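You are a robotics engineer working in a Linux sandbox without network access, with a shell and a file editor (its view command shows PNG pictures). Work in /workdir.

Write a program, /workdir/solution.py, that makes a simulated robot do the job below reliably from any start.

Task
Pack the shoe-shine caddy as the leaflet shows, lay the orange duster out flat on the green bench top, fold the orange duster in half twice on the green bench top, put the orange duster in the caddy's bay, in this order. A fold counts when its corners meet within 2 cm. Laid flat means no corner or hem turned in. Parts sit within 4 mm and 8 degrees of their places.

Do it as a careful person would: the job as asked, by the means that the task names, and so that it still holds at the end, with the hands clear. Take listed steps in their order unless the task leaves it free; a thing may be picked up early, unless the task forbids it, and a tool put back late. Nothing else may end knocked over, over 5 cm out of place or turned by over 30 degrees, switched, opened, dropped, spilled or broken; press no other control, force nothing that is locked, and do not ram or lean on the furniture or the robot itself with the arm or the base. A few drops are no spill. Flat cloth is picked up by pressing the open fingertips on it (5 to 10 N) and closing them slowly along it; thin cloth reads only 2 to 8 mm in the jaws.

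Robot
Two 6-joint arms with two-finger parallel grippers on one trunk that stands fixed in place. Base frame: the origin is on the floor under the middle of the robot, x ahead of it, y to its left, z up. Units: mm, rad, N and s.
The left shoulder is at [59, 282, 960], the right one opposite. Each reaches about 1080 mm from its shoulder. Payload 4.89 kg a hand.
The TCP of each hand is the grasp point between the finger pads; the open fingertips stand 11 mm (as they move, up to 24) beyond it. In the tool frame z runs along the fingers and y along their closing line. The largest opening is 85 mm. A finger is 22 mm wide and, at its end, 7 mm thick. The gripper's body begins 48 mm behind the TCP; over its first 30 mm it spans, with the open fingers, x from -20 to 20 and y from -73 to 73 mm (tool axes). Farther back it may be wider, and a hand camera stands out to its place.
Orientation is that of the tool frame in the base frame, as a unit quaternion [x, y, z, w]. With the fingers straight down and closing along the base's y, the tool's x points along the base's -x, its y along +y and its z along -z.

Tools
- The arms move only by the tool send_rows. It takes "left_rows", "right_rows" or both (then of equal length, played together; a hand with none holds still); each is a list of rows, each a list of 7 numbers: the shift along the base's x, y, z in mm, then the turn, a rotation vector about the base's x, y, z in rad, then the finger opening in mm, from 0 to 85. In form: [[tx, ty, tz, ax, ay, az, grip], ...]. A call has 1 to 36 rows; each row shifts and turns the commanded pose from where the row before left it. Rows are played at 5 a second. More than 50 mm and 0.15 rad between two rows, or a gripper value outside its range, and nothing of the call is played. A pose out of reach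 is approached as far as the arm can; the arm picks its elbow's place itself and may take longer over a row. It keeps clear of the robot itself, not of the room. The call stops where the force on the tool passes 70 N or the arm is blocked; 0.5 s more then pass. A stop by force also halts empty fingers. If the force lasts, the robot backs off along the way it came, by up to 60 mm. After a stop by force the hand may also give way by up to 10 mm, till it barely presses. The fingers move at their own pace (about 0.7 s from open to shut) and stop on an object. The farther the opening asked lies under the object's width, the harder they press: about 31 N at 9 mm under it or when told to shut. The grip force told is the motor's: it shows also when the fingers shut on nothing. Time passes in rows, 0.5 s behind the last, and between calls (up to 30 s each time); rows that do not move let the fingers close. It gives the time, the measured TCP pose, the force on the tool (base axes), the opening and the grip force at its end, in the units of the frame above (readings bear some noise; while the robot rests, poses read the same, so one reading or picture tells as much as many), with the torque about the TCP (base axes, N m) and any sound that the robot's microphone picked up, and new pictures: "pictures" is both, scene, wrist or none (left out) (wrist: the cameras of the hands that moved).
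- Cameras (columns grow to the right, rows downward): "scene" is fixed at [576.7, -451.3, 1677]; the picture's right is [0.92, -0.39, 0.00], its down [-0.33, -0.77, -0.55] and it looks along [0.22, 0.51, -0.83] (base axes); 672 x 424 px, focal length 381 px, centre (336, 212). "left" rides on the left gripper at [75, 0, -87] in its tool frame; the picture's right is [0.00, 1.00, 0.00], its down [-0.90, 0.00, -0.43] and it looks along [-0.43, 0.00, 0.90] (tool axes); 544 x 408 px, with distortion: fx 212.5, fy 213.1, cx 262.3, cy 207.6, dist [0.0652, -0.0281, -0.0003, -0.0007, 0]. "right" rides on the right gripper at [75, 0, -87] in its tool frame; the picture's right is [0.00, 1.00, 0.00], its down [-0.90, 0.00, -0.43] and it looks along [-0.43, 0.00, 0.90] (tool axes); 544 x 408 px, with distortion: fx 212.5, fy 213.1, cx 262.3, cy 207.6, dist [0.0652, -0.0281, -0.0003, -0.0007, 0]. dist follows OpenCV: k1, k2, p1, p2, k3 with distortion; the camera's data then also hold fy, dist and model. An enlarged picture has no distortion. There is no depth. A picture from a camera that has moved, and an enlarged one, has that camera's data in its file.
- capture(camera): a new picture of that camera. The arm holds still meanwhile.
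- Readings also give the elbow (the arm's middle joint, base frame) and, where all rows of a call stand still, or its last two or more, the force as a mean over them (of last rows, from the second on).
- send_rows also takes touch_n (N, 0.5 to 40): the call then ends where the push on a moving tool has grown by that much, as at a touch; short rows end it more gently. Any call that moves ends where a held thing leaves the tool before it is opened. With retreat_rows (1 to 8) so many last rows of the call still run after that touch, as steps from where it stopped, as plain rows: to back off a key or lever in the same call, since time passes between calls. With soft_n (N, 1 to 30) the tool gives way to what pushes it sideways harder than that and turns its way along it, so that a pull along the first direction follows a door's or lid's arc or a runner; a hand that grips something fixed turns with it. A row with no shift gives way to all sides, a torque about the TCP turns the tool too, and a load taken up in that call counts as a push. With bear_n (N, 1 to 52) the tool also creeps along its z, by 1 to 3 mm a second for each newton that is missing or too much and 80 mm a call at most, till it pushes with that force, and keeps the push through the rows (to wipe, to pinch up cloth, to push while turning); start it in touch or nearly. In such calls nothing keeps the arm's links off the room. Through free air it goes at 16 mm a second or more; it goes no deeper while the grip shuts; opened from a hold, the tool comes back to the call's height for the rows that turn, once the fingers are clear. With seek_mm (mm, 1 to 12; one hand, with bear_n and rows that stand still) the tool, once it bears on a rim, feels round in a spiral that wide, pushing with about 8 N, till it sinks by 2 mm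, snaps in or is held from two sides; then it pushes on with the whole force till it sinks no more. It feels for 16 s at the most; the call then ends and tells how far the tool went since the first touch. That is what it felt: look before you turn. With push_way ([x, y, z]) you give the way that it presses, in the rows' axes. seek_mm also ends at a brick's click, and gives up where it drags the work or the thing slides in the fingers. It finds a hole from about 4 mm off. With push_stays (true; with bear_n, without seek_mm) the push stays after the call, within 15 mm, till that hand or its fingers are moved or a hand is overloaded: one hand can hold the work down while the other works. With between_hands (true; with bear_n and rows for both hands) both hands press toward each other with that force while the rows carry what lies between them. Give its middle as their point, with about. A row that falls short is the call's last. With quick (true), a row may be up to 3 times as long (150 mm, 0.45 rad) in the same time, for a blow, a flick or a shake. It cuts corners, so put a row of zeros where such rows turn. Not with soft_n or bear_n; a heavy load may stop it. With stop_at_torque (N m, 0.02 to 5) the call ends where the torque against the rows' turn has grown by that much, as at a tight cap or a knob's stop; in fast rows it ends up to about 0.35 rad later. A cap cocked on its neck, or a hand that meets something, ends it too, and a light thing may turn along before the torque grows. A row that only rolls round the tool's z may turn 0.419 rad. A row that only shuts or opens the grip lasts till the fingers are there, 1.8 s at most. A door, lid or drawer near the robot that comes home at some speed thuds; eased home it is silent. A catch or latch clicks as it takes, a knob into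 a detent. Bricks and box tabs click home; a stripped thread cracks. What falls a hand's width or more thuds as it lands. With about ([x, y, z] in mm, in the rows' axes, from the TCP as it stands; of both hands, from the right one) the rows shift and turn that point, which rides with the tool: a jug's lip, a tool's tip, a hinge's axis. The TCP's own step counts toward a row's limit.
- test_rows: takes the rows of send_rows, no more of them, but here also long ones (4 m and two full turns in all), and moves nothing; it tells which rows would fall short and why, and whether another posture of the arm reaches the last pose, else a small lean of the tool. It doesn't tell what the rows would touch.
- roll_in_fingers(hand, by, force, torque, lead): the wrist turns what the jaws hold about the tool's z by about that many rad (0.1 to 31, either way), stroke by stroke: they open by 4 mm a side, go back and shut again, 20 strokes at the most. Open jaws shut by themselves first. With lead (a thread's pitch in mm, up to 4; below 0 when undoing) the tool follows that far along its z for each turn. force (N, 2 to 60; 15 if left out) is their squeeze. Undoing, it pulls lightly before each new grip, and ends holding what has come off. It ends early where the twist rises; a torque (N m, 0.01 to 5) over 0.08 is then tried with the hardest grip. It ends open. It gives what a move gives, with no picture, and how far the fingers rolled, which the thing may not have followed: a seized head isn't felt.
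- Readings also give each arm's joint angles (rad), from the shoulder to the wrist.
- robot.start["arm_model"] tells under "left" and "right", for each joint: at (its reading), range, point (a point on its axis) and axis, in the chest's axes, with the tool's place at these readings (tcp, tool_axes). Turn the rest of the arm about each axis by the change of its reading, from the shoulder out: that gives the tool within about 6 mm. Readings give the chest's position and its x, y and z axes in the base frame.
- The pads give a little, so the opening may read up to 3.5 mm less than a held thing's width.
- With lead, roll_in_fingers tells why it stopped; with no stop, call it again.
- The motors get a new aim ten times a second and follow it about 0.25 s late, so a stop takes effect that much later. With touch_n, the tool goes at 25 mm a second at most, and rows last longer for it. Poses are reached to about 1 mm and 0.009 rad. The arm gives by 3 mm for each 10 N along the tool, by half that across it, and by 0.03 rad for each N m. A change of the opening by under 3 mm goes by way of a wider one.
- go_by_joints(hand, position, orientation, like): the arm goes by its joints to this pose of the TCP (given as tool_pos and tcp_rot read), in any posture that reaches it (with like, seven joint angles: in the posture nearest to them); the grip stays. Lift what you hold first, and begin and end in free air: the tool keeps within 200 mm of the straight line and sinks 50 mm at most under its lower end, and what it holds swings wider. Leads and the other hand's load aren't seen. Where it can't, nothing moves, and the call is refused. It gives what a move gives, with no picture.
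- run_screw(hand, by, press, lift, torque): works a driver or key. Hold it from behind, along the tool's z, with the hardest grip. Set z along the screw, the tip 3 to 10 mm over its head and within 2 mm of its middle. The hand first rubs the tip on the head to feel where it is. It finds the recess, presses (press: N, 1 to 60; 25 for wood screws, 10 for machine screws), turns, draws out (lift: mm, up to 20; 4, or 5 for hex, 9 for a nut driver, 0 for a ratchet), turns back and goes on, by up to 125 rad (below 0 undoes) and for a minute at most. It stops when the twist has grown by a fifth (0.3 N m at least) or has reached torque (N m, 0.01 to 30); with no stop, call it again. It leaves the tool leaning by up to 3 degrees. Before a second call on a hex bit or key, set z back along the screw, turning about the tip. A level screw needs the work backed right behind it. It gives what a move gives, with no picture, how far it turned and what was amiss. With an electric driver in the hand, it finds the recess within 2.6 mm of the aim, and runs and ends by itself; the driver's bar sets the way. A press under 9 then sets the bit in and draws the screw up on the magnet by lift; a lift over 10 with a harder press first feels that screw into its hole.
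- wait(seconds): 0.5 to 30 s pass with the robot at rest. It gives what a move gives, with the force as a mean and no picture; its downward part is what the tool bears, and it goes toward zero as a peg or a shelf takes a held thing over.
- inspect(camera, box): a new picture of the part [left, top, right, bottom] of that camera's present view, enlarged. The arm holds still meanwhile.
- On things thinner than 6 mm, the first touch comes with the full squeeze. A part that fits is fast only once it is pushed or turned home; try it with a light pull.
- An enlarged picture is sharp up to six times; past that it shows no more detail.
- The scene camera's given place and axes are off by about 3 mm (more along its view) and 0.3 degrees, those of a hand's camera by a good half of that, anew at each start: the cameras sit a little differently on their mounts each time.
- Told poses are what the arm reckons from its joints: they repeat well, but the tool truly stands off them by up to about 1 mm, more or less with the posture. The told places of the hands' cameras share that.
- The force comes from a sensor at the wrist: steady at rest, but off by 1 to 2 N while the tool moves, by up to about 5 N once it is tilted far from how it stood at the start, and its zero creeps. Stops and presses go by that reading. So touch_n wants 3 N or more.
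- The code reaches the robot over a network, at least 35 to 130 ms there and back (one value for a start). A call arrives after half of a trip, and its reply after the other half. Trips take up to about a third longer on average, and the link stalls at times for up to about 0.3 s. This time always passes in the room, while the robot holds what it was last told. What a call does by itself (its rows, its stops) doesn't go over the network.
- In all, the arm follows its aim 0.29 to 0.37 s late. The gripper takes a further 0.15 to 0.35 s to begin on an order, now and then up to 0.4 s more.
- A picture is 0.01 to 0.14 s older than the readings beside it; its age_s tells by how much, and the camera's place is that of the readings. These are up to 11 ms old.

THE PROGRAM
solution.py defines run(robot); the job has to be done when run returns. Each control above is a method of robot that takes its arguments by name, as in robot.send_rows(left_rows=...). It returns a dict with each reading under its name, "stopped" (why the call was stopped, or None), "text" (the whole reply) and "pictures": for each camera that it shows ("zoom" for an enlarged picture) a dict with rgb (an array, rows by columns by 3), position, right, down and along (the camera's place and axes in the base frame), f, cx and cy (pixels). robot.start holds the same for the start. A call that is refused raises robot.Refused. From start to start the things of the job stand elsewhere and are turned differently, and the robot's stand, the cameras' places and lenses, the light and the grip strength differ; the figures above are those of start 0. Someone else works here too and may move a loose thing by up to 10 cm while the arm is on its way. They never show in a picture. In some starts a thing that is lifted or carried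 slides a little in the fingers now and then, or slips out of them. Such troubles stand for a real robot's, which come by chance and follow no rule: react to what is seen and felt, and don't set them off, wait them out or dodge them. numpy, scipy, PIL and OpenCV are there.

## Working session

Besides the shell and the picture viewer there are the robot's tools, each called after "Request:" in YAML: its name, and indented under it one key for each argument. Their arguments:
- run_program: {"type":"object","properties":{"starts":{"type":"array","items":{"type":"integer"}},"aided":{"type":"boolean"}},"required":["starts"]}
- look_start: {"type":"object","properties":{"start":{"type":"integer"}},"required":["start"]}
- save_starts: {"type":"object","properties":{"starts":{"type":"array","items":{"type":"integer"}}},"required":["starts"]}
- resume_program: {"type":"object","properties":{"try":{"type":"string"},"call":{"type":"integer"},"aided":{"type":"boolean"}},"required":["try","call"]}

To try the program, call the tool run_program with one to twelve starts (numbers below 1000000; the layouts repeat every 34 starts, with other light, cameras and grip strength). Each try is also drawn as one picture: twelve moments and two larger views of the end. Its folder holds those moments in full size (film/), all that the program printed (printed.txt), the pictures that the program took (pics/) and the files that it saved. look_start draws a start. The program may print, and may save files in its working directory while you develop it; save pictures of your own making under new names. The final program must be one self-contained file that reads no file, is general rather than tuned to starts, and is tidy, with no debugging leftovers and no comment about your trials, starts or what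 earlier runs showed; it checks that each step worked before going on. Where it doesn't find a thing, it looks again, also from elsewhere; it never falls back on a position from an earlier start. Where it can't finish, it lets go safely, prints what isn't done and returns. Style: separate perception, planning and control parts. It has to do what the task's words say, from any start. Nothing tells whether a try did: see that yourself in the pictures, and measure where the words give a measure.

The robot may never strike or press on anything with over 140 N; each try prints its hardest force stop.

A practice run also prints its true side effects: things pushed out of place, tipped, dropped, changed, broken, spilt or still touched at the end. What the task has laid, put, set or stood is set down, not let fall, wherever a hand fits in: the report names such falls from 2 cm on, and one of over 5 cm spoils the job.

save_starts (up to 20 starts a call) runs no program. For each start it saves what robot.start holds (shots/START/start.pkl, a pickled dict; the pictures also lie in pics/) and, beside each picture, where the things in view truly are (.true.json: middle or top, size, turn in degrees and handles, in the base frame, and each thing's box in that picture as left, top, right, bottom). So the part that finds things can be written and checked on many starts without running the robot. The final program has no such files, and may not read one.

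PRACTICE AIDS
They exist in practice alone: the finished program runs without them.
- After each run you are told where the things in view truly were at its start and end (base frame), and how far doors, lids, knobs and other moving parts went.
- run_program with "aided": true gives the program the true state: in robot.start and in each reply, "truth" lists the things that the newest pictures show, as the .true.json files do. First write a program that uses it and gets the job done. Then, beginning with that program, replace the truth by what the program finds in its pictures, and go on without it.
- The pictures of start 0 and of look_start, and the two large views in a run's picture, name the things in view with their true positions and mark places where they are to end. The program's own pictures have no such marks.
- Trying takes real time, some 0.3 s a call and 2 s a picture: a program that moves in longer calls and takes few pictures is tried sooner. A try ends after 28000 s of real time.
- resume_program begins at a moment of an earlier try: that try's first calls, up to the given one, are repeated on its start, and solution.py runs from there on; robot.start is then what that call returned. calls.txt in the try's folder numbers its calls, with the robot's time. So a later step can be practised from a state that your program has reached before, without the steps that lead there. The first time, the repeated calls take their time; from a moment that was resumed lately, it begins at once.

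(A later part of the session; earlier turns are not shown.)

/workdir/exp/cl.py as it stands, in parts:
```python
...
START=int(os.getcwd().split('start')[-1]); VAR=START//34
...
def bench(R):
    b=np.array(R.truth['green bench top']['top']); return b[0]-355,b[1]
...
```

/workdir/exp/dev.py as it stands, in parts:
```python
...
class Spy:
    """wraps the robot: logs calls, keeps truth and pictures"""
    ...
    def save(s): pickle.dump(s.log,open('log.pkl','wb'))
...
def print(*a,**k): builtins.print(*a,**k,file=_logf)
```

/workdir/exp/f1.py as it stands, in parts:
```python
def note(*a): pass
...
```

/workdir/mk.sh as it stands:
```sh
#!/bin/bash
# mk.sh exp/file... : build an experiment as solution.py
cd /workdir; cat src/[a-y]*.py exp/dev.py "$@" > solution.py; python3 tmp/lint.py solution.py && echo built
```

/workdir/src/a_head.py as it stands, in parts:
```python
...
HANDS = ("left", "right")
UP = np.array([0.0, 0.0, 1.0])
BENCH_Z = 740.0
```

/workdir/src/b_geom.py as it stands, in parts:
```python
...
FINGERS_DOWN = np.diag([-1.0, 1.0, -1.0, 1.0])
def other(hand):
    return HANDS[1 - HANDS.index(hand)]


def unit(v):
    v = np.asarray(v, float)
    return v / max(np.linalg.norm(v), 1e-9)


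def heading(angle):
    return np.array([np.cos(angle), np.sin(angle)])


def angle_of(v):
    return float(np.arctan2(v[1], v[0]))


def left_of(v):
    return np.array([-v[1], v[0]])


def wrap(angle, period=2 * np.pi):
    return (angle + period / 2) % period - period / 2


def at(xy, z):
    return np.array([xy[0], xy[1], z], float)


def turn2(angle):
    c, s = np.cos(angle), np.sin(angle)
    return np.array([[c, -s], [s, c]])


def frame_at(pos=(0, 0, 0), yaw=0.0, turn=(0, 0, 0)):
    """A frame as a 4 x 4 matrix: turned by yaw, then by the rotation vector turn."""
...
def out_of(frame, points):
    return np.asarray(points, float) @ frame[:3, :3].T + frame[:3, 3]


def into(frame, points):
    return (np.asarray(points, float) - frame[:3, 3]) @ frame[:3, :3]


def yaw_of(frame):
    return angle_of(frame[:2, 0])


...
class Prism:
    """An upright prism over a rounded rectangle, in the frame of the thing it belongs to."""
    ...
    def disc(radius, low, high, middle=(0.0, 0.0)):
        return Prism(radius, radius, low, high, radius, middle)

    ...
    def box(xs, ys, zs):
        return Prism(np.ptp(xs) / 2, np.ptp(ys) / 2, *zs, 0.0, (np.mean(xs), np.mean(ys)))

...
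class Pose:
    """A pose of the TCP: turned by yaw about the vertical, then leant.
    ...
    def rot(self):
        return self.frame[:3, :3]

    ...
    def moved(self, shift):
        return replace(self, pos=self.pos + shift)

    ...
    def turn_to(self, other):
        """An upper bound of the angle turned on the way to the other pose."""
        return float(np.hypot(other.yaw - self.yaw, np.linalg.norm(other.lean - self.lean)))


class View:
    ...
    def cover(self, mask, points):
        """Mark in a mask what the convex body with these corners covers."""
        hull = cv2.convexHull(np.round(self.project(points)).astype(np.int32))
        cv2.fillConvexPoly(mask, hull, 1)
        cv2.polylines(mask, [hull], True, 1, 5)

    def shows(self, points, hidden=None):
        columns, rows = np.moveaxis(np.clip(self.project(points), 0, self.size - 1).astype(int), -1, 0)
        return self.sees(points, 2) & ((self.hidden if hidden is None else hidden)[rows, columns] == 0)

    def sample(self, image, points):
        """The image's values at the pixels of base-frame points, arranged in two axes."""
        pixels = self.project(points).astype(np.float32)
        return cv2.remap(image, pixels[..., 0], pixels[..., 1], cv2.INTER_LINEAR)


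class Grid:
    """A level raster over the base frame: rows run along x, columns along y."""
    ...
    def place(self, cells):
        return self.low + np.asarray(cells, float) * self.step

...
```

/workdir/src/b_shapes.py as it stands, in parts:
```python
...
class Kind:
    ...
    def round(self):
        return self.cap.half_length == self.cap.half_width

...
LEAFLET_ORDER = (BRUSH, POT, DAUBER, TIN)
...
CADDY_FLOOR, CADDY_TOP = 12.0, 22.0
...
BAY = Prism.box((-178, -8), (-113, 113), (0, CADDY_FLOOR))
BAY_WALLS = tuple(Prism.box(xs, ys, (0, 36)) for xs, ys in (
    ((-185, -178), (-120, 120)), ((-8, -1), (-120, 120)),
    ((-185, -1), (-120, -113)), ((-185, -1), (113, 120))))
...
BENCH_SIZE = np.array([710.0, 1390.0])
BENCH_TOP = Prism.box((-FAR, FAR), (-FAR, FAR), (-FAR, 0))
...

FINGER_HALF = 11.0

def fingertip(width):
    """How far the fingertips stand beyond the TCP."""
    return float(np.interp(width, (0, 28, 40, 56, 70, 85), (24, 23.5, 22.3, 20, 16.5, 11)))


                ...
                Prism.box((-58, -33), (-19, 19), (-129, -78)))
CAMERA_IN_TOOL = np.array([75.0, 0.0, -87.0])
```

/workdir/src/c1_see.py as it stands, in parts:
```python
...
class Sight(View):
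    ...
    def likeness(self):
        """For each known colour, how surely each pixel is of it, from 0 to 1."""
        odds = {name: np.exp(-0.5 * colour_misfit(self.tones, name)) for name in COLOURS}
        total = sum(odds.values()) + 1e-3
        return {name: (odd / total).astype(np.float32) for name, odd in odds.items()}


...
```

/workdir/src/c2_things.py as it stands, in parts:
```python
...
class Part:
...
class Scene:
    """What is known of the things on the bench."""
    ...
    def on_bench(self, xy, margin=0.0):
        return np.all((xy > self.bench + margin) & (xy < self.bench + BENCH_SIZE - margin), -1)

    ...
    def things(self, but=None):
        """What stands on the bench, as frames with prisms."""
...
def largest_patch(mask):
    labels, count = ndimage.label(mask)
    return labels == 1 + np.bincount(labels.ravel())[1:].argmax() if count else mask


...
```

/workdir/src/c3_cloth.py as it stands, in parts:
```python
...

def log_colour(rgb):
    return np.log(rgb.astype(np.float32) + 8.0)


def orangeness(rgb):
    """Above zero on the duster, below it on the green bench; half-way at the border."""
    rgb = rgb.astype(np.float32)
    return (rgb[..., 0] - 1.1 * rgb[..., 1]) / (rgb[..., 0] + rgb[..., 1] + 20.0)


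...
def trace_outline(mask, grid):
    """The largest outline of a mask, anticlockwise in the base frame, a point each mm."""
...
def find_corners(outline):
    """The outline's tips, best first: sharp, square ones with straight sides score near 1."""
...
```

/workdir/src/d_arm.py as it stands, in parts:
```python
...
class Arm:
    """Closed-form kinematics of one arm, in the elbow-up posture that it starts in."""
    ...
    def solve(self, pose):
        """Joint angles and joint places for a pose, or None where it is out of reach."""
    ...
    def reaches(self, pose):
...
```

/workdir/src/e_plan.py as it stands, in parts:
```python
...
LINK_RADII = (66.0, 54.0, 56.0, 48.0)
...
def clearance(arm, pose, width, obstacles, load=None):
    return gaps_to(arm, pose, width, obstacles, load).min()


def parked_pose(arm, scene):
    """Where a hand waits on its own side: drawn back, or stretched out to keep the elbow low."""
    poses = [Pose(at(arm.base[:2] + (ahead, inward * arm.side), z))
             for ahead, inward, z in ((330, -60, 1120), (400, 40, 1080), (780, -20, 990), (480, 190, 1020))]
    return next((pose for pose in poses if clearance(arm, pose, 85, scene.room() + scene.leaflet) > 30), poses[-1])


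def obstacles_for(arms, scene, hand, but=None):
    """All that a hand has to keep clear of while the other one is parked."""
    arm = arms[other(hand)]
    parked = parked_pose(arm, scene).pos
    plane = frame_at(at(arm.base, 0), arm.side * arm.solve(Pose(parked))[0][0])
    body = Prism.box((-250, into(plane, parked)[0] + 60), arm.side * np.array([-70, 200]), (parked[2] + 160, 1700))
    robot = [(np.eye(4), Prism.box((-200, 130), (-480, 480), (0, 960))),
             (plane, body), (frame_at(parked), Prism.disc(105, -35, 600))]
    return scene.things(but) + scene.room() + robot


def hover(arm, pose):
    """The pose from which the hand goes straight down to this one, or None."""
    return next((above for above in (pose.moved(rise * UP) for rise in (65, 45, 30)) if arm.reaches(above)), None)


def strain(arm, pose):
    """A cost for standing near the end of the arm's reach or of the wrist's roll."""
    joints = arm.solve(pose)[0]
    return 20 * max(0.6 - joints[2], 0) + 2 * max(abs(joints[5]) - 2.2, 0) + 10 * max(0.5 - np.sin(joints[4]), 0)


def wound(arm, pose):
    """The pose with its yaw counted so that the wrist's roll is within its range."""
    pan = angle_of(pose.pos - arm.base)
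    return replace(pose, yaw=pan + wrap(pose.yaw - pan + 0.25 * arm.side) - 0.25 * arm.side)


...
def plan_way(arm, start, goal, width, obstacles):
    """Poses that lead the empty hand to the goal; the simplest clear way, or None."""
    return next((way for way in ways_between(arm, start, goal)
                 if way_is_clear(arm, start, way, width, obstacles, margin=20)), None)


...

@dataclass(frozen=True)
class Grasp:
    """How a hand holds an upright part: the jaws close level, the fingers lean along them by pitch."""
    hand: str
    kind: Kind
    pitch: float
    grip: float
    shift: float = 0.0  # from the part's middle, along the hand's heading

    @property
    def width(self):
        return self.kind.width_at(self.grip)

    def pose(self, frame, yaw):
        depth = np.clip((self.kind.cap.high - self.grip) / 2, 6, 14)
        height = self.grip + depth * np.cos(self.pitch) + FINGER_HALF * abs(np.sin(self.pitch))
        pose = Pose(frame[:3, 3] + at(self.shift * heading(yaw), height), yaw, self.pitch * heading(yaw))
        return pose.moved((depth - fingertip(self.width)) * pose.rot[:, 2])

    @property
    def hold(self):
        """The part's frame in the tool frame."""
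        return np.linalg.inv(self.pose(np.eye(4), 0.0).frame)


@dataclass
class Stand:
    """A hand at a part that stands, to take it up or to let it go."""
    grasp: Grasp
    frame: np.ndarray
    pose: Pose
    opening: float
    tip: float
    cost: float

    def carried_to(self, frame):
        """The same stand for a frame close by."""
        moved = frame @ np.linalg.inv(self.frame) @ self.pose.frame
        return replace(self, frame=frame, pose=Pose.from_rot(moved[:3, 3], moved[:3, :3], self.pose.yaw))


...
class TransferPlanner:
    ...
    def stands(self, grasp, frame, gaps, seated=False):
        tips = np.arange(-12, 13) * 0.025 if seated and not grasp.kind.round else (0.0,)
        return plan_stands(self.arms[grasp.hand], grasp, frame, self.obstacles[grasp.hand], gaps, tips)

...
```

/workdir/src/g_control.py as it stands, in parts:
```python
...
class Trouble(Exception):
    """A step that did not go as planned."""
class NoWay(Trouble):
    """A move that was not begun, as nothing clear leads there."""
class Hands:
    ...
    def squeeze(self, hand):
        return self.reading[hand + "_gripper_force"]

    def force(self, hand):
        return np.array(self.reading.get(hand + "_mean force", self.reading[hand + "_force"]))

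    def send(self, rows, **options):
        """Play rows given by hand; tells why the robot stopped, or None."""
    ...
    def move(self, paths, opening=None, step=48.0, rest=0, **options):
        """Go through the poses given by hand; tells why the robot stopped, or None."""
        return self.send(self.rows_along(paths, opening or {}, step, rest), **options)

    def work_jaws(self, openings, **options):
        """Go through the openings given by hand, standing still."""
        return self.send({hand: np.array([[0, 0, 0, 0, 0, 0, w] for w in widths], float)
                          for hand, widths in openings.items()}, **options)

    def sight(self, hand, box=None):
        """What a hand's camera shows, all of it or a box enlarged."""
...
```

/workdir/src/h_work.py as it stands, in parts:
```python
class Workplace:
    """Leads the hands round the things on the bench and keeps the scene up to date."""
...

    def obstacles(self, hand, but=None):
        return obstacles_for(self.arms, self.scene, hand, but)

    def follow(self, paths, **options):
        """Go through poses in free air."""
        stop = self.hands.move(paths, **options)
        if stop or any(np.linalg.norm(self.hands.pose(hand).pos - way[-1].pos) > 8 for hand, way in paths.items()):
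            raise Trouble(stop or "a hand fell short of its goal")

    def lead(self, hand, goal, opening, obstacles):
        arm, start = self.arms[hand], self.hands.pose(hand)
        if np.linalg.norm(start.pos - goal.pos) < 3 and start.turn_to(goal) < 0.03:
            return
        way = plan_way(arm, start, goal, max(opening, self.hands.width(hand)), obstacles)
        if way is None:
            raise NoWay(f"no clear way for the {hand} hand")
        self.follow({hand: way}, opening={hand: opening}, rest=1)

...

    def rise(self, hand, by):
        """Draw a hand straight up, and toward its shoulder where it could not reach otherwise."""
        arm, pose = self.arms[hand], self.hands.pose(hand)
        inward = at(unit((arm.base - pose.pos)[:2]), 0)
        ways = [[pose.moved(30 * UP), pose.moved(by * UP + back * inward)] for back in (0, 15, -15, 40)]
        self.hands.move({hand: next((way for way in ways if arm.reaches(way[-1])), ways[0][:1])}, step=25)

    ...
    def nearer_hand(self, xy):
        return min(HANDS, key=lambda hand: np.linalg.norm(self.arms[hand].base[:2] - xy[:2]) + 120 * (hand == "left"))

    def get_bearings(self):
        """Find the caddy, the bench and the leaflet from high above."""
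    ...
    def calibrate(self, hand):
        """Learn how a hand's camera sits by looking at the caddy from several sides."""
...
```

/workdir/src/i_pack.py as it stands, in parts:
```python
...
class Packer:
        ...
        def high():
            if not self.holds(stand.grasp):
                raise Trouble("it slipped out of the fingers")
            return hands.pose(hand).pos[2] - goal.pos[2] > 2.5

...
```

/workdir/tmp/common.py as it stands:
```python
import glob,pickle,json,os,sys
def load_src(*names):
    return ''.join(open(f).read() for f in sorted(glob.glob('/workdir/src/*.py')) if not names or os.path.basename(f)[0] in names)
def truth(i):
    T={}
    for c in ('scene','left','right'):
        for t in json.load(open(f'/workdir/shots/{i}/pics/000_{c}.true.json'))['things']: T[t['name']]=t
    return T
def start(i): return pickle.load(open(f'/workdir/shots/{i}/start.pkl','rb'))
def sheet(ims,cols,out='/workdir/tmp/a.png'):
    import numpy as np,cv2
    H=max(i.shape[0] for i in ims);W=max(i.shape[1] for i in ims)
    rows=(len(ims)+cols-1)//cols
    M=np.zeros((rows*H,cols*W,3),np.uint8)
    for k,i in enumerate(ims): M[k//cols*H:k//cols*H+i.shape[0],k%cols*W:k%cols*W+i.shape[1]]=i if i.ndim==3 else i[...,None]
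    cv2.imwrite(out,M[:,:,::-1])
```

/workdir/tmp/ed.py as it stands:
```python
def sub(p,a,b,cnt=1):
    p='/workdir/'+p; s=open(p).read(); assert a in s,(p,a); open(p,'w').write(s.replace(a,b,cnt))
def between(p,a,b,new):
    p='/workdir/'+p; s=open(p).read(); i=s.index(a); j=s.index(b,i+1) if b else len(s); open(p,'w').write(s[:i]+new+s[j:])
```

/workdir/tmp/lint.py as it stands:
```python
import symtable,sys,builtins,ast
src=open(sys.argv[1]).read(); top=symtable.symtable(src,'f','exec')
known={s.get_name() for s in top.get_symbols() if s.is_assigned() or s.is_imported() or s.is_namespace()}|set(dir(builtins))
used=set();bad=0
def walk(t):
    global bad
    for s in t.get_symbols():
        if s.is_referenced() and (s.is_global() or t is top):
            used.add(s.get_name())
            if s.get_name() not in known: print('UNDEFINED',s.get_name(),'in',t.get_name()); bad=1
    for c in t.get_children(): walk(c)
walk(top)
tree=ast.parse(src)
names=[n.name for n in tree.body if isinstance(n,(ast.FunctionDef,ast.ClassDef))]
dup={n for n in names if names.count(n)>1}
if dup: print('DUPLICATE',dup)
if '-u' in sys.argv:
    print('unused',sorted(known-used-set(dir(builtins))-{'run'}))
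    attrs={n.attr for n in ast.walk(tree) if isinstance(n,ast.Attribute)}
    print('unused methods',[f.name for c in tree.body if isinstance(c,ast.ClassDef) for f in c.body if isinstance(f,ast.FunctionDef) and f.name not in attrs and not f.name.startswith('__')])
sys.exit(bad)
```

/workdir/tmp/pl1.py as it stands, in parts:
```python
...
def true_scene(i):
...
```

View /workdir/tmp/a.png

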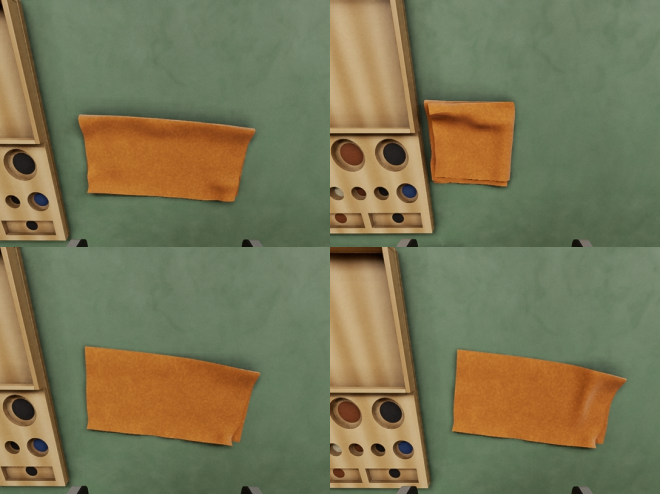

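```bash
cd /workdir/tmp; python3 - <<'E'
from ed import *
between('src/c3_cloth.py','def log_colour','def orangeness','')
open('/workdir/src/c3_cloth.py','a').write('''

@dataclass
class Duster:
    """The duster as it shows from above."""
    outline: np.ndarray
    whole: bool  # whether the sight took in all of it

    @cached_property
    def share(self):
        """The part of its full area that it covers."""
        return cv2.contourArea(self.outline.astype(np.float32)) / DUSTER_SIDE ** 2

    @cached_property
    def middle(self):
        return (self.outline.min(0) + self.outline.max(0)) / 2

    @cached_property
    def corners(self):
        return find_corners(self.outline)

    @cached_property
    def tips(self):
        """The outermost points toward the corners of the smallest box round it, anticlockwise."""
        angle = np.radians(cv2.minAreaRect(self.outline.astype(np.float32))[2])
        ways = heading(angle + np.pi / 4 + np.arange(4) * np.pi / 2)
        return self.outline[(self.outline @ ways).argmax(0)]

    @property
    def sides(self):
        return np.linalg.norm(np.roll(self.tips, -1, 0) - self.tips, axis=1)

    @property
    def diagonals(self):
        return np.linalg.norm(self.tips[:2] - self.tips[2:], axis=1)

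    @property
    def flat(self):
        return (self.share > 0.96 and self.sides.min() > DUSTER_SIDE - 9
                and self.diagonals.min() > np.sqrt(2) * DUSTER_SIDE - 10)


def find_duster(sight, scene, z=BENCH_Z + 2):
    """The duster's outline on the level plane at height z, or None."""
    coarse = Grid(scene.bench - 20, scene.bench + BENCH_SIZE, 4.0)
    hidden = sight.hidden.copy()
    for frame, piece in scene.things():
        if piece not in (BAY, *BAY_WALLS):
            sight.cover(hidden, out_of(frame, piece.corners))
    points = coarse.points(z)
    orange = sight.shows(points, hidden) & (sight.sample(sight.likeness["orange"], points) > 0.5)
    cells = np.argwhere(largest_patch(ndimage.binary_opening(orange & scene.on_bench(points[..., :2]))))
    if len(cells) * coarse.step ** 2 < 3000:
        return None
    grid = Grid(coarse.place(cells.min(0)) - 120, coarse.place(cells.max(0)) + 120, 1.0)
    points = grid.points(z)
    shown = sight.shows(points, hidden)
    dyed = sight.sample(sight.likeness["orange"] + sight.likeness["brown"] + sight.likeness["red"], points) > 0.5
    dyed = largest_patch(ndimage.binary_opening(dyed & shown & scene.on_bench(points[..., :2], -3), iterations=2))
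    mask = ndimage.binary_dilation(dyed, iterations=4) & (orangeness(sight.sample(sight.rgb, points)) > 0.03)
    mask = ndimage.binary_opening(ndimage.binary_fill_holes(mask))
    outline = trace_outline(mask, grid)
    cut = ndimage.binary_dilation(mask, iterations=3) & ~sight.shows(points)
    return None if outline is None else Duster(outline, not cut.any())
''')
sub('src/b_shapes.py','FINGER_HALF = 11.0','DUSTER_SIDE = 270.0\n\nFINGER_HALF = 11.0')
between('src/e_plan.py','def obstacles_for','def hover','''def arm_pieces(arm, pose):
    """An arm with its hand, as obstacles for the other one."""
    upright = pose.frame @ FINGERS_DOWN
    pieces = [(upright, piece) for piece in HAND_BULK]
    places = arm.solve(pose)[1]
    for a, b, radius in zip(places, places[1:], (LINK_RADII[0], *LINK_RADII)):
        tilt = unit(np.cross(UP, b - a)) * np.arccos(unit(b - a)[2])
        pieces.append((frame_at(a, turn=tilt), Prism.disc(radius, -radius / 2, np.linalg.norm(b - a) + radius / 2)))
    return pieces


def obstacles_for(arms, scene, hand, but=None, other_at=None):
    """All that a hand has to keep clear of while the other one is at a pose, or parked."""
    arm = arms[other(hand)]
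    return scene.things(but) + scene.room() + [TRUNK] + arm_pieces(arm, other_at or parked_pose(arm, scene))


''')
sub('src/b_shapes.py','CAMERA_IN_TOOL =','''# The whole hand more roughly, with z running from the fingers to the wrist.
HAND_BULK = (Prism.box((-14, 14), (-42, 42), (-24, 15)), Prism.box((-20, 20), (-64, 64), (15, 92)),
             Prism.disc(42, 78, 230), Prism.box((-98, 58), (-19, 19), (78, 129)))
TRUNK = (np.eye(4), Prism.box((-200, 130), (-480, 480), (0, 960)))
CAMERA_IN_TOOL =''')
between('src/h_work.py','    def obstacles(','    def follow(','''    def obstacles(self, hand, but=None):
        """What a hand has to keep clear of once the other one is parked."""
        return obstacles_for(self.arms, self.scene, hand, but)

''')
between('src/h_work.py','    def lead(','    def rise(','''    def lead(self, hand, goal, opening):
        """Take an empty hand to a pose, round the other one as it stands."""
        arm, start = self.arms[hand], self.hands.pose(hand)
        if np.linalg.norm(start.pos - goal.pos) < 3 and start.turn_to(goal) < 0.03:
            return
        obstacles = obstacles_for(self.arms, self.scene, hand, other_at=self.hands.pose(other(hand)))
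        way = plan_way(arm, start, goal, max(opening, self.hands.width(hand)), obstacles)
        if way is None:
            raise NoWay(f"no clear way for the {hand} hand")
        self.follow({hand: way}, opening={hand: opening}, rest=1)

    def park(self, hand):
        self.lead(hand, parked_pose(self.arms[hand], self.scene), 85.0)

    def travel(self, hand, goal, opening=85.0):
        """Take an empty hand to a pose, the other one out of its way."""
        self.park(other(hand))
        self.lead(hand, goal, opening)

    def bring(self, goals, opening):
        """Take one empty hand or both to their poses."""
        first, *second = sorted(goals, key=lambda hand: np.linalg.norm(self.hands.pose(hand).pos - goals[hand].pos))
        self.travel(first, goals[first], opening)
        for hand in second:
            self.lead(hand, goals[hand], opening)

''')
E
cat > /workdir/src/f_cloth_plan.py <<'E'


# ======================================================================================
# Planning: the duster
# ======================================================================================

SIDES = {"left": 1.0, "right": -1.0}
CLOTH_Z = BENCH_Z + 2
ALONG_HEM = 13.0  # from a corner to the middle of the fingers that take it


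def fingers_at(arm, point, yaw, width=0.0, lean=(0.0, 0.0), level=False):
    """The pose with the fingertips at a point, leant outward no more than the reach asks for; or None.
    With level, it leans only so that both fingertips stay equally high."""
    outward = unit((point - arm.base)[:2])
    way = heading(yaw) * np.sign(heading(yaw) @ outward) if level else outward
    for extra in np.arange(0, 0.62 if level else 1.1, 0.05):
        pose = Pose(np.zeros(3), yaw, lean + extra * way)
        low_corner = FINGER_HALF * abs(pose.rot[2, 0]) * UP
        pose = pose.moved(point + low_corner - fingertip(width) * pose.rot[:, 2])
        if arm.reaches(pose) and arm.solve(pose)[0][2] > 0.42:
            return pose
    return None


def tip_of(pose, width=0.0):
    return pose.pos + fingertip(width) * pose.rot[:, 2]


def paths_are_clear(arms, scene, paths, width, margin=4.0):
    """Whether hands that go through their poses in step keep clear of each other and of the things."""
    if any(pose is None for path in paths.values() for pose in path):
        return False
    fixed = [(frame, piece) for frame, piece in scene.things() + scene.room() + [TRUNK] if piece is not BENCH_TOP]
    for poses in zip(*paths.values()):
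        poses = dict(zip(paths, poses))
        for hand, pose in poses.items():
            second = arms[other(hand)]
            pieces = arm_pieces(second, poses.get(other(hand)) or parked_pose(second, scene))
            if clearance(arms[hand], pose, width, fixed + pieces) < margin:
                return False
    return True


def leaning_cost(paths):
    return sum(max(pose.lean @ pose.lean for pose in path) for path in paths.values())


@dataclass(frozen=True, eq=False)
class Pinch:
    """A hold on the duster: the jaws close along `inward`, from a hem or fold at `edge` into the cloth."""
    edge: np.ndarray
    inward: np.ndarray
    opening: float = 36.0
    outside: float = 0.0  # how far beyond the edge the outer pad comes down
    force: float = 7.0

    @property
    def taken(self):
        """The length of cloth that ends up between the pads."""
        return self.opening - self.outside

    def poses(self, arm, z=CLOTH_Z):
        """The poses that set the open fingertips on it, the camera on one side or the other."""
        point = at(self.edge + (self.opening / 2 - self.outside) * self.inward, z)
        yaws = (wound(arm, Pose(point, angle_of(self.inward) + turn)).yaw for turn in (np.pi / 2, -np.pi / 2))
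        poses = (fingers_at(arm, point, yaw, self.opening, level=True) for yaw in yaws)
        return [pose for pose in poses if pose and hover(arm, pose)]


@dataclass
class Handling:
    """One hand or two pinch the duster, take it along their paths and let it go, sweeping on."""
    pinches: dict
    grips: dict
    paths: dict
    cost: float


def best_handling(arms, scene, pinches, paths_for):
    """The easiest way to take these pinches along paths_for(grips), or None."""
    handlings = []
    for poses in itertools.product(*(pinch.poses(arms[hand]) for hand, pinch in pinches.items())):
        grips = dict(zip(pinches, poses))
        paths = paths_for(grips)
        whole = {hand: [hover(arms[hand], grips[hand]), grips[hand], *paths[hand]] for hand in grips}
        if paths_are_clear(arms, scene, whole, max(pinch.opening for pinch in pinches.values())):
            cost = sum(6 * grips[hand].lean @ grips[hand].lean + max(strain(arms[hand], pose) for pose in path) / 8
                       for hand, path in whole.items())
            handlings.append(Handling(pinches, grips, paths, cost + leaning_cost(paths)))
    return min(handlings, key=lambda handling: handling.cost, default=None)


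@dataclass(frozen=True, eq=False)
class Site:
    """A free square of the bench, on which the duster is drawn out from the far side to the near one."""
    middle: np.ndarray
    yaw: float

    # Where the fingertips pass: ahead of the middle, and over the bench.
    HANG = (135, 290)
    DRAW = ((135, 232), (55, 137), (-35, 52), (-100, 14))

    def point(self, ahead, left, height):
        return at(self.middle + turn2(self.yaw) @ (ahead, left), BENCH_Z + height)

    def paths(self, arms, yaws, span, stations):
        """Each hand's poses through some stations, the two a span apart."""
        return {hand: [fingers_at(arms[hand], self.point(ahead, SIDES[hand] * span / 2, height), yaw)
                       for ahead, height in stations] for hand, yaw in yaws.items()}


def find_sites(arms, scene, near):
    """Sites that both hands can work on, the best first; those beside `near` are liked better."""
    half = DUSTER_SIDE / 2
    rim = Prism(half, half, 0, 0).rim(0)[:, :2]
    rim = np.linspace(rim, np.roll(rim, 1, 0), 7).reshape(-1, 2)
    roomy = []
    for middle in Grid(scene.bench + half, scene.bench + BENCH_SIZE - half, 25.0).points(0)[..., :2].reshape(-1, 2):
        for yaw in (-0.5, -0.25, 0.0, 0.25, 0.5) if abs(middle[1]) < 520 and 400 < middle[0] < 900 else ():
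            points = middle + rim @ turn2(yaw).T
            if scene.on_bench(points, 30).all():
                points = np.c_[points, np.full(len(points), BENCH_Z + 10)]
                room = min(piece.distance(into(frame, points)).min() for frame, piece in scene.things())
                if room > 35:
                    roomy.append((Site(middle, yaw), room))

    def cost(site, room):
        far = max(np.linalg.norm((site.point(half, SIDES[hand] * half, 0) - arms[hand].base)[:2]) for hand in HANDS)
        close = min(np.linalg.norm((site.point(-half, SIDES[hand] * half, 0) - arms[hand].base)[:2]) for hand in HANDS)
        across = np.prod(into(scene.caddy, [at(site.middle, 0), at(near, 0)])[:, 1]) < 0
        return (max(far - 840, 0) ** 2 + max(400 - close, 0) ** 2) / 100 ** 2 + (max(90 - room, 0) / 50) ** 2 + 1.5 * across + site.yaw ** 2

    for site, _ in sorted(roomy, key=lambda one: cost(*one)):
        yaws = {hand: site.yaw - SIDES[hand] * np.pi / 2 for hand in HANDS}
        if paths_are_clear(arms, scene, site.paths(arms, yaws, DUSTER_SIDE, (site.HANG, *site.DRAW)), 40, 15):
            yield site


def corner_pinch(corner, toward, **how):
    """The pinch at a corner that has the hem leading toward a point along the pads, and that hem's way."""
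    hems = [turn2(turn) @ corner.inward for turn in (np.pi / 4, -np.pi / 4)]
    inward, along = sorted(hems, key=lambda hem: hem @ (toward - corner.tip))
    if corner.before @ corner.after > 0.5 or corner.score < 0.15:
        along = left_of(corner.inward) * np.sign(left_of(corner.inward) @ (toward - corner.tip))
        return Pinch(corner.tip, corner.inward, opening=44.0), along
    return Pinch(corner.tip + ALONG_HEM * along, inward, **how), along


def plan_spread(arms, scene, site, left, right):
    """Lift the duster by two corners till it hangs over the site's far side."""
    (pinch_left, hem_left), (pinch_right, hem_right) = corner_pinch(left, right.tip), corner_pinch(right, left.tip)
    hems = {"left": -hem_left, "right": hem_right}

    def paths_for(grips):
        tips = {hand: tip_of(pose)[:2] for hand, pose in grips.items()}
        middle, line = (tips["left"] + tips["right"]) / 2, tips["left"] - tips["right"]
        turn = wrap(site.yaw + np.pi / 2 - angle_of(line))
        goal = site.point(site.HANG[0], 0, site.HANG[1])
        paths = {hand: [] for hand in HANDS}
        for share, height in ((0, 60), (0.1, 200), (0.3, 290), (0.55, 300), (0.8, 300), (1, site.HANG[1])):
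            for hand in HANDS:
                point = middle + share * (goal[:2] - middle) + SIDES[hand] * turn2(share * turn) @ line / 2
                yaw = grips[hand].yaw + share * (turn + wrap(angle_of(line) - angle_of(hems[hand])))
                paths[hand].append(fingers_at(arms[hand], at(point, BENCH_Z + height), yaw))
        return paths

    return best_handling(arms, scene, {"left": pinch_left, "right": pinch_right}, paths_for)


def pair_promise(duster, a, b):
    """How likely two tips are to be the ends of one hem, and to leave the duster flat when spread."""
    distance = np.linalg.norm(a.tip - b.tip)
    if distance < 95:
        return 0.0
    ends = [np.linalg.norm(duster.outline - corner.tip, axis=1).argmin() for corner in (a, b)]
    around = abs(wrap(ends[0] - ends[1], len(duster.outline)))
    one_hem = abs(around - DUSTER_SIDE) < 25 and distance > 0.85 * around
    return ((0.06 + a.score) * (0.06 + b.score) * min(distance / 180, 1.0)
            * (3.0 if one_hem else 0.05 if distance > DUSTER_SIDE + 15 else 1.0))


def plan_spreads(arms, scene, site, duster):
    """Two-handed spreads that can be done, the most promising first."""
    pairs = [(pair_promise(duster, a, b) * (1 + 0.4 * unit(a.tip - b.tip) @ left_of(heading(site.yaw))
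                                            - 0.001 * ((a.tip + b.tip) / 2 - duster.middle) @ heading(site.yaw)), a, b)
             for a, b in itertools.permutations(duster.corners[:8], 2)
             if unit(a.tip - b.tip) @ left_of(heading(site.yaw)) > -0.3]
    for promise, left, right in sorted(pairs, key=lambda pair: -pair[0])[:24]:
        if promise > 0 and (handling := plan_spread(arms, scene, site, left, right)):
            yield handling


def plan_move(arms, scene, site, pinch):
    """Take the duster up with one hand and draw it out over the site, passing over the bay if need be."""
    def paths_for(grips):
        (hand, grip), = grips.items()
        points = [at(pinch.edge, BENCH_Z + 80), at(pinch.edge, BENCH_Z + 330)]
        if np.prod(into(scene.caddy, [at(site.middle, 0), points[0]])[:, 1]) < 0:
            side = np.sign(into(scene.caddy, points[0])[1])
            points += [out_of(scene.caddy, (-120, y, 400)) for y in (190 * side, 0, -190 * side)]
        points += [site.point(ahead, 0, height) for ahead, height in ((135, 340), *site.DRAW)]
        return {hand: [fingers_at(arms[hand], point, grip.yaw) for point in points]}

    handlings = (best_handling(arms, scene, {hand: pinch}, paths_for) for hand in HANDS)
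    return min(filter(None, handlings), key=lambda handling: handling.cost, default=None)


@dataclass(frozen=True)
class FoldStyle:
    opening: float
    outside: float
    force: float
    short: float  # what the bend takes of the flap's length
    low: float  # the fingertips' height as they let go
    pitch: float
    sweep: float


FOLDS = [FoldStyle(36, 0, 7, 5, 16, 0.0, 35), FoldStyle(46, 6, 9, 8, 20, 0.0, 40)]


def fold_path(arm, grip, pinch, goal, style):
    """The arc that lays a pinched edge on the goal."""
    length, way = np.linalg.norm(goal - pinch.edge), unit(goal - pinch.edge)
    radius = length / 2 - pinch.taken
    yaw = grip.yaw + wrap(angle_of(way) - angle_of(pinch.inward))
    path = []
    for share in np.linspace(0, 1, 9)[1:]:
        ahead = length / 2 - radius * np.cos(np.pi * share) - style.short * share
        height = style.low * share + 0.8 * radius * np.sin(np.pi * share)
        path.append(fingers_at(arm, at(pinch.edge + ahead * way, CLOTH_Z + height), yaw, lean=-style.pitch * share * way))
    return path


def plan_fold(arms, scene, duster, folds_done):
    """The first fold takes two corners across with both hands, the second the middle of an end with one."""
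    style, handlings = FOLDS[folds_done], []
    for start in range(4):
        a, b, c, d = np.roll(duster.tips, -start, 0)
        if folds_done == 0:
            along = ALONG_HEM * unit(b - a)
            ends = [(a + along, d + along), (b - along, c - along)]
            choices = [dict(zip(HANDS, ends)), dict(zip(HANDS, ends[::-1]))]
        else:
            short_end = np.linalg.norm(b - a) < np.linalg.norm(c - b)
            choices = [{hand: ((a + b) / 2, (c + d) / 2)} for hand in HANDS if short_end]
        for moves in choices:
            pinches = {hand: Pinch(edge, unit(goal - edge), style.opening, style.outside, style.force)
                       for hand, (edge, goal) in moves.items()}
            handlings.append(best_handling(arms, scene, pinches, lambda grips: {
                hand: fold_path(arms[hand], grip, pinches[hand], moves[hand][1], style) for hand, grip in grips.items()}))
    return min(filter(None, handlings), key=lambda handling: handling.cost, default=None)


STOW = dict(opening=50.0, outside=8.0, force=10.0)


def plan_stow(arms, scene, duster, spine_way):
    """Take the folded duster by the side of its last fold, which lies toward spine_way, into the bay."""
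    sides = np.stack([duster.tips, np.roll(duster.tips, -1, 0)], 1)
    spine = max(sides, key=lambda side: side.mean(0) @ spine_way)
    pinch = Pinch(spine.mean(0), left_of(unit(spine[1] - spine[0])), **STOW)
    free = DUSTER_SIDE / 2 + 5 - pinch.taken
    handlings = []
    for hand, sense in itertools.product(HANDS, (1, -1)):
        def paths_for(grips):
            turn = wrap(yaw_of(scene.caddy) - sense * np.pi / 2 - angle_of(pinch.inward))
            draw = ((-85, 170), (-85, CADDY_FLOOR + free), (-45, CADDY_FLOOR + 0.65 * free),
                    (-5, CADDY_FLOOR + 0.33 * free), (free - 75, CADDY_FLOOR + 14))
            points = [out_of(scene.caddy, (BAY.middle[0], sense * y, z)) for y, z in draw]
            start = tip_of(grips[hand])
            lift = [(at(start[:2] + ahead * pinch.inward, BENCH_Z + z), 0) for ahead, z in ((35, 50), (70, 110), (70, 170))]
            over = [((lift[-1][0] + points[0]) / 2, 0.5)]
            return {hand: [fingers_at(arms[hand], point, grips[hand].yaw + share * turn)
                           for point, share in lift + over + [(point, 1) for point in points]]}

        handlings.append(best_handling(arms, scene, {hand: pinch}, paths_for))
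    return min(filter(None, handlings), key=lambda handling: handling.cost, default=None)
E
cat > /workdir/src/j_cloth.py <<'E'


# ======================================================================================
# The job: the duster
# ======================================================================================

class Folder:
    """Lays the duster flat, folds it twice and puts it in the bay."""

    SPREADS = 12

    def __init__(self, place):
        self.place, self.hands, self.scene, self.arms = place, place.hands, place.scene, place.arms
        self.last_seen = out_of(self.scene.caddy, (-30, 290, 0))[:2]
        self.site = None

    def look(self, near=None, z=CLOTH_Z):
        """Find the duster, first where it should be."""
        spots = [self.last_seen if near is None else near]
        spots += [out_of(self.scene.caddy, (x, y, 0))[:2] for x, y in
                  ((-30, 290), (-30, -290), (-60, 0), (-30, 560), (220, 400), (-30, -480), (220, -380))]
        for spot in spots:
            for distance in (400, 480):
                hand = self.place.nearer_hand(spot)
                sights = self.place.look(hand, spot, distance) or self.place.look(other(hand), spot, distance)
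                duster = find_duster(sights[0], self.scene, z) if sights else None
                if duster is None:
                    break
                self.last_seen = spot = duster.middle
                if duster.whole or distance > 400:
                    note("seen", None, duster)
                    return duster
        raise Trouble("the duster is not to be seen")

    def take(self, handling):
        """Press the open fingertips on the cloth and close them, the inner one staying where it is."""
        hands, grips, pinches = self.hands, handling.grips, handling.pinches
        opening = max(pinch.opening for pinch in pinches.values())
        self.place.bring({hand: hover(self.arms[hand], grip) for hand, grip in grips.items()}, opening)
        hands.move({hand: [grip.moved(25 * UP)] for hand, grip in grips.items()},
                   opening={hand: pinch.opening for hand, pinch in pinches.items()})
        hands.move({hand: [grip.moved(5 * UP)] for hand, grip in grips.items()}, step=8, touch_n=10)
        press = dict(bear_n=max(pinch.force for pinch in pinches.values()), push_way=[0, 0, -1])
        for _ in range(3):
            hands.work_jaws({hand: [pinch.opening] * 4 for hand, pinch in pinches.items()}, **press)
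            if min(hands.force(hand)[2] for hand in grips) > 0.6 * press["bear_n"]:
                break
        note("pressed", None, handling)
        hands.send({hand: np.array([[*pinch.inward * (pinch.opening - 8) / 6, 0, 0, 0, 0, width]
                                    for width in np.linspace(pinch.opening, 8, 4)[1:]])
                    for hand, pinch in pinches.items()}, **press)
        for _ in range(2):
            hands.work_jaws({hand: [0, 0] for hand in grips})
            if min(hands.squeeze(hand) for hand in grips) > 12:
                break
        note("pinched", None, handling)
        self.check_hold(grips)

    def check_hold(self, hands):
        if min(self.hands.width(hand) for hand in hands) < 0.8:
            raise Trouble("the duster is not in the jaws")

    def carry(self, paths, step=35):
        self.place.follow(paths, step=step, rest=2)
        self.check_hold(paths)

    def release(self, ways, sweep, opening=28.0):
        """Open the jaws and sweep on, so that the hindmost finger unrolls what was pinched."""
        self.hands.work_jaws({hand: [opening] * 2 for hand in ways})
        paths = {}
        for hand, way in ways.items():
            pose = self.hands.pose(hand)
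            tip = tip_of(pose, opening)
            paths[hand] = [fingers_at(self.arms[hand], tip + at(ahead * way, rise), pose.yaw, opening, pose.lean) or pose
                           for ahead, rise in ((sweep, 0), (sweep + 8, 25), (sweep, 90))]
        self.hands.move(paths, step=18)

    def let_go(self):
        """Set down whatever the jaws still hold, and lift the hands clear."""
        holding = [hand for hand in HANDS if self.hands.opening[hand] == 0]
        if any(self.hands.width(hand) > 0.8 for hand in holding):
            hand = max(holding, key=self.hands.width)
            self.hands.work_jaws({other(hand): [40, 40]})
            if self.hands.pose(hand).pos[2] > BENCH_Z + 60:
                self.place.rise(other(hand), 60)
                self.place.park(other(hand))
                path = self.site.paths(self.arms, {hand: self.hands.pose(hand).yaw}, 0, self.site.DRAW[1:])
                self.hands.move({hand: list(filter(None, path[hand]))}, step=35)
        self.hands.work_jaws({hand: [40, 40] for hand in HANDS})
        for hand in HANDS:
            if self.hands.pose(hand).pos[2] < BENCH_Z + 100:
                self.place.rise(hand, 80)

    def stretch(self, yaws):
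        """Draw the hands apart till the cloth between them is taut; gives their span then."""
        hands, site = self.hands, self.site
        across = at(left_of(heading(site.yaw)), 0)

        def span():
            return (tip_of(hands.pose("left")) - tip_of(hands.pose("right"))) @ across

        def pull():
            return (hands.force("right") - hands.force("left")) @ across / 2

        slack = pull()
        for _ in range(6):
            paths = site.paths(self.arms, yaws, min(span() + 90, 375), [site.HANG])
            if span() > 370 or not paths_are_clear(self.arms, self.scene, paths, 0):
                break
            hands.move(paths, step=2.5, touch_n=3)
            hands.work_jaws({hand: [0, 0, 0] for hand in HANDS})
            note("stretch", None, span(), pull(), slack)
            self.check_hold(HANDS)
            if pull() - slack > 1.5:
                return span() - (pull() - slack - 1.0) / 0.6
        return span()

    def spread(self, handling):
        site = self.site
        self.take(handling)
        self.carry(handling.paths)
        yaws = {hand: path[-1].yaw for hand, path in handling.paths.items()}
        span = self.stretch(yaws)
        for narrower in np.arange(0, span, 20):
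            paths = site.paths(self.arms, yaws, span - narrower, (site.HANG, *site.DRAW))
            if paths_are_clear(self.arms, self.scene, paths, 30):
                self.carry(paths)
                self.release({hand: -heading(site.yaw) for hand in HANDS}, SPREAD_SWEEP)
                return
        raise Trouble("no room to draw the duster out")

    def move_over(self, duster, chance):
        """Take the duster up by some spot of its edge, and draw it out over the site."""
        outline = duster.outline
        for i in chance.integers(len(outline), size=30):
            pinch = Pinch(outline[i], left_of(unit(outline[(i + 12) % len(outline)] - outline[i - 12])), 50.0)
            if handling := plan_move(self.arms, self.scene, self.site, pinch):
                self.take(handling)
                self.carry(handling.paths)
                self.release({hand: -heading(self.site.yaw) for hand in handling.grips}, 0)
                return
        raise Trouble("the duster can't be taken up")

    def flatten(self):
        chance, best, stale = np.random.default_rng(0), 0.0, 0
        duster = self.look()
        self.site = self.site or next(find_sites(self.arms, self.scene, duster.middle), None)
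        if self.site is None:
            raise Trouble("no room to lay the duster out")
        note("site", None, self.site)
        for _ in range(self.SPREADS):
            if duster.flat:
                return duster
            best, stale = (duster.share, 0) if duster.share > min(best + 0.03, 0.85) else (best, stale + 1)
            try:
                spreads = list(itertools.islice(plan_spreads(self.arms, self.scene, self.site, duster), stale + 1))
                if spreads and stale < 3:
                    self.spread(spreads[-1])
                else:
                    best = 0.0
                    self.move_over(duster, chance)
            except Trouble as trouble:
                print(f"duster: {trouble}; looking again")
                self.let_go()
            duster = self.look(self.site.middle)
        raise Trouble("the duster does not lie flat")

    def fold(self, duster, folds_done):
        """Fold the duster in half; gives it as it then lies, and the way that the flap went."""
        handling = plan_fold(self.arms, self.scene, duster, folds_done)
        if handling is None:
            raise Trouble("no way to fold the duster where it lies")
        ways = {hand: pinch.inward for hand, pinch in handling.pinches.items()}
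        self.take(handling)
        self.carry(handling.paths, step=25)
        note("laid", None, handling)
        self.release(ways, FOLDS[folds_done].sweep)
        way = next(iter(ways.values()))
        return self.look(duster.middle + way * DUSTER_SIDE / 4), way

    def stow(self, duster, way):
        handling = plan_stow(self.arms, self.scene, duster, -way)
        if handling is None:
            raise Trouble("no way to take the duster to the bay")
        self.take(handling)
        self.carry(handling.paths, step=25)
        note("laid", None, handling)
        self.release({hand: unit((path[-1].pos - path[-3].pos)[:2]) for hand, path in handling.paths.items()}, STOW_SWEEP)
        return self.look(out_of(self.scene.caddy, at(BAY.middle, 0))[:2], BENCH_Z + CADDY_FLOOR + 6)


SPREAD_SWEEP, STOW_SWEEP = 20.0, 10.0
E
cat > /workdir/tmp/s1.py <<'E'
from common import *
import time,pl1
exec(load_src())
np.set_printoptions(precision=2,suppress=True,linewidth=200)
def scene_of(i,packed=True):
    T=pl1.true_scene(i); sc=Scene([Part(k,c,q.frame,q.hole,packed=packed) for (k,c),q in zip([(k,c) for k in LEAFLET_ORDER for c in k.colours],T.parts)],T.caddy,T.bench)
    sc.leaflet=[(f,Prism(**{k:getattr(p,k) for k in('half_length','half_width','low','high','rounding','middle')})) for f,p in T.leaflet]; return sc
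def rect(c,yaw,a,b):
    r=Prism(a/2,b/2,0,0).rim(0)[:,:2]; r=np.linspace(r,np.roll(r,-1,0),200,endpoint=False).transpose(1,0,2).reshape(-1,2); return Duster(c+r@turn2(yaw).T,True)
if __name__=='__main__':
  for i in map(int,sys.argv[1:]):
    sc=scene_of(i); s=start(i); arms={h:Arm(s,h) for h in HANDS}; t0=time.time()
    d={**truth(i),**truth(i+34)}['orange duster']; site=next(find_sites(arms,sc,np.array(d['centre'][:2])),None); t1=time.time()
    out=f"{i} {(sc.bench+BENCH_SIZE/2).astype(int)} site {site.middle-sc.caddy[:2,3]} {site.yaw}"
    h=plan_fold(arms,sc,rect(site.middle,site.yaw,270,270),0)
    if h:
        w=h.pinches['left'].inward; out+=f" f1 way {w} cost {h.cost:.1f}"; c=site.middle+w*67
        h=plan_fold(arms,sc,rect(c,angle_of(w),138,270),1)
    if h:
        (hand,p),=h.pinches.items(); out+=f" f2 {hand} {p.inward} {h.cost:.1f}"; c=c+p.inward*67
        h=plan_stow(arms,sc,rect(c,angle_of(w),138,138),-p.inward)
    if h: out+=f" stow {list(h.grips)} {h.cost:.1f}"
    print(out,f'{t1-t0:.0f}s {time.time()-t1:.0f}s',flush=True)
E
cd /workdir/tmp; (python3 s1.py 0 1 2 3 4 5 6 7 8 9 > d1.txt 2>&1 &) ; python3 s1.py 10 11 12 13 14 15 16 17 18 19 > d2.txt 2>&1; sleep 5; cat d1.txt d2.txt | cut -c1-170
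```

```text
0 [980 200] site [  15. -350.] 0.5 f1 way [0.88 0.48] cost 1.0 f2 right [ 0.48 -0.88] 0.4 stow ['right'] 0.4 0s 0s
1 [630   0] site [ 65. 450.] -0.25 f1 way [ 0.97 -0.25] cost 0.0 f2 left [0.25 0.97] 0.0 stow ['left'] 0.0 2s 1s
2 [930 100] site [ 15. 375.] -0.5 f1 way [ 0.88 -0.48] cost 0.8 f2 left [0.48 0.88] 0.0 stow ['left'] 0.0 1s 1s
3 [780  50] site [-10. 375.] -0.25 f1 way [ 0.97 -0.25] cost 0.0 f2 left [0.25 0.97] 0.0 stow ['left'] 0.0 1s 1s
4 [730 100] site [-10. 375.] -0.25 f1 way [ 0.97 -0.25] cost 0.0 f2 left [0.25 0.97] 0.0 stow ['left'] 0.0 2s 1s
5 [880  50] site [ 15. 375.] -0.5 f1 way [ 0.88 -0.48] cost 0.4 f2 left [0.48 0.88] 0.0 stow ['left'] 0.0 1s 1s
6 [580 150] site [ 40. 375.] -0.25 f1 way [ 0.97 -0.25] cost 0.0 f2 left [0.25 0.97] 0.0 stow ['left'] 0.0 1s 1s
7 [830  50] site [ 15. 375.] -0.5 f1 way [ 0.88 -0.48] cost 0.1 f2 left [0.48 0.88] 0.0 stow ['left'] 0.0 1s 1s
8 [930 200] site [ -10. -350.] 0.25 f1 way [ 0.25 -0.97] cost 0.7 f2 right [0.97 0.25] 0.0 stow ['right'] 0.0 1s 0s
9 [630 100] site [ 40. 375.] -0.25 f1 way [ 0.97 -0.25] cost 0.0 f2 left [0.25 0.97] 0.0 stow ['left'] 0.0 2s 1s
10 [830 100] site [ 15. 375.] -0.5 f1 way [ 0.88 -0.48] cost 0.3 f2 left [0.48 0.88] 0.0 stow ['left'] 0.0 1s 1s
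11 [980   0] site [ 15. 375.] -0.5 f1 way [ 0.88 -0.48] cost 0.9 f2 left [0.48 0.88] 0.4 stow ['left'] 0.4 0s 0s
12 [580 150] site [ 15. 425.] -0.25 f1 way [-0.97  0.25] cost 0.0 f2 left [0.25 0.97] 0.0 stow ['left'] 0.0 2s 0s
13 [930 150] site [ 15. 375.] -0.5 f1 way [ 0.88 -0.48] cost 1.4 f2 left [0.48 0.88] 0.0 stow ['left'] 0.0 1s 0s
14 [880 100] site [ 15. 375.] -0.5 f1 way [ 0.88 -0.48] cost 0.5 f2 left [0.48 0.88] 0.0 stow ['left'] 0.0 1s 1s
15 [930  50] site [ 15. 375.] -0.5 f1 way [ 0.88 -0.48] cost 0.6 f2 left [0.48 0.88] 0.0 stow ['left'] 0.0 1s 1s
16 [780  50] site [-10. 375.] -0.25 f1 way [ 0.97 -0.25] cost 0.0 f2 left [0.25 0.97] 0.0 stow ['left'] 0.0 1s 1s
17 [780 150] site [ 15. 375.] -0.5 f1 way [ 0.88 -0.48] cost 0.4 f2 left [0.48 0.88] 0.0 stow ['left'] 0.0 1s 1s
18 [930 100] site [ 15. 375.] -0.5 f1 way [ 0.88 -0.48] cost 0.8 f2 left [0.48 0.88] 0.0 stow ['left'] 0.0 1s 1s
19 [830 100] site [ 15. 375.] -0.5 f1 way [ 0.88 -0.48] cost 0.3 f2 left [0.48 0.88] 0.0 stow ['left'] 0.0 1s 1s
```

```bash
cd /workdir; cat > exp/c1.py <<'E'
SPY=PLACE=None; SEEN=[]
np.set_printoptions(precision=1,suppress=True,linewidth=200)
def own(): return np.array(SPY.truth['orange duster']['own_corners'])
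def which(p):
    d=np.linalg.norm(own()[:,:2]-p[:2],axis=1); return f'{d.argmin()}' if d.min()<22 else '-'
def note(tag,part=None,*a):
    R=SPY; H=PLACE.hands; head=f"[{R.n} {R.last['clock']:.0f}] {tag}"
    if tag=='seen':
        d=a[0]; t=R.truth['orange duster']; C=own(); SEEN.append((R.n,d.outline,t,PLACE.hands.mounts))
        print(head,f"share {d.share:.2f}/{t['lies_open']} top {t['top_z']:.0f} sides",np.round(d.sides).astype(int),'diag',np.round(d.diagonals).astype(int),'flat' if d.flat else '','' if d.whole else 'CUT',' '.join(f'{which(k.tip)}:{k.score:.1f}' for k in d.corners[:5]))
    elif tag=='pinched': print(head,*[f"{h[0]} {which(p.edge)} w{H.width(h)} g{H.squeeze(h):.0f} z{tip_of(H.pose(h))[2]:.0f} lean{np.linalg.norm(H.pose(h).lean):.2f}" for h,p in a[0].pinches.items()])
    elif tag=='stretch': print(head,f'{a[0]:.0f} pull {a[1]:.1f} slack {a[2]:.1f}')
    elif tag=='laid': print(head,*[f"{h[0]} w{H.width(h)} F{H.force(h)}" for h in a[0].pinches])
    elif tag=='site': print(head,a[0].middle,a[0].yaw)
def gaps(way):
    C=own(); pairs=min(([(0,1),(2,3)],[(0,3),(1,2)]),key=lambda ps:sum(np.linalg.norm(C[i]-C[j]) for i,j in ps))
    out=[]
    for i,j in sorted(pairs,key=lambda p:-C[p[0],1]):
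        v=(C[i]-C[j])*np.sign(C[i,2]-C[j,2]+1e-3); out.append(f'along {v[:2]@way:.0f} side {v[:2]@left_of(way):.0f} up {v[2]:.0f}')
    return ' | '.join(out)
def spreadof(): C=own(); return f'corner spread {np.linalg.norm(C[:,None]-C,axis=2).max():.0f}'
def cloth(place):
    F=Folder(place); d=F.flatten()
    d,way=F.fold(d,0); print('FOLD1',gaps(way))
    if d.share<0.45 or d.share>0.6: return
    d,way=F.fold(d,1); C=own(); print('FOLD2',spreadof(),((C-C[C[:,2].argmin()])[np.argsort(C[:,2])]@frame_at(yaw=angle_of(way))[:3,:3])[1:].round().tolist())
    if d.share>0.36: return
    d=F.stow(d,way); print('STOWED',spreadof(),into(place.scene.caddy,at(SPY.truth['orange duster']['centre'],0))[:2]-BAY.middle)
def run(robot):
    global SPY,PLACE
    SPY=R=Spy(robot); PLACE=place=Workplace(R); vary()
    try:
        place.get_bearings(); place.calibrate('right'); place.calibrate('left'); cloth(place)
    except Trouble as e: print('GAVE UP',e)
    finally:
        pickle.dump(SEEN,open('seen.pkl','wb')); R.save(); print('real',time.time()-R.t0)
E
cat > exp/v.py <<'E'
def vary():
    k=START%4
    FOLDS[0]=replace(FOLDS[0],**[dict(low=16,sweep=35),dict(low=22,sweep=35),dict(low=18,sweep=25,pitch=0.5),dict(low=16,sweep=22)][k]); print(FOLDS)
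E
./mk.sh exp/v.py exp/c1.py
```

```text
UNDEFINED START in vary
```

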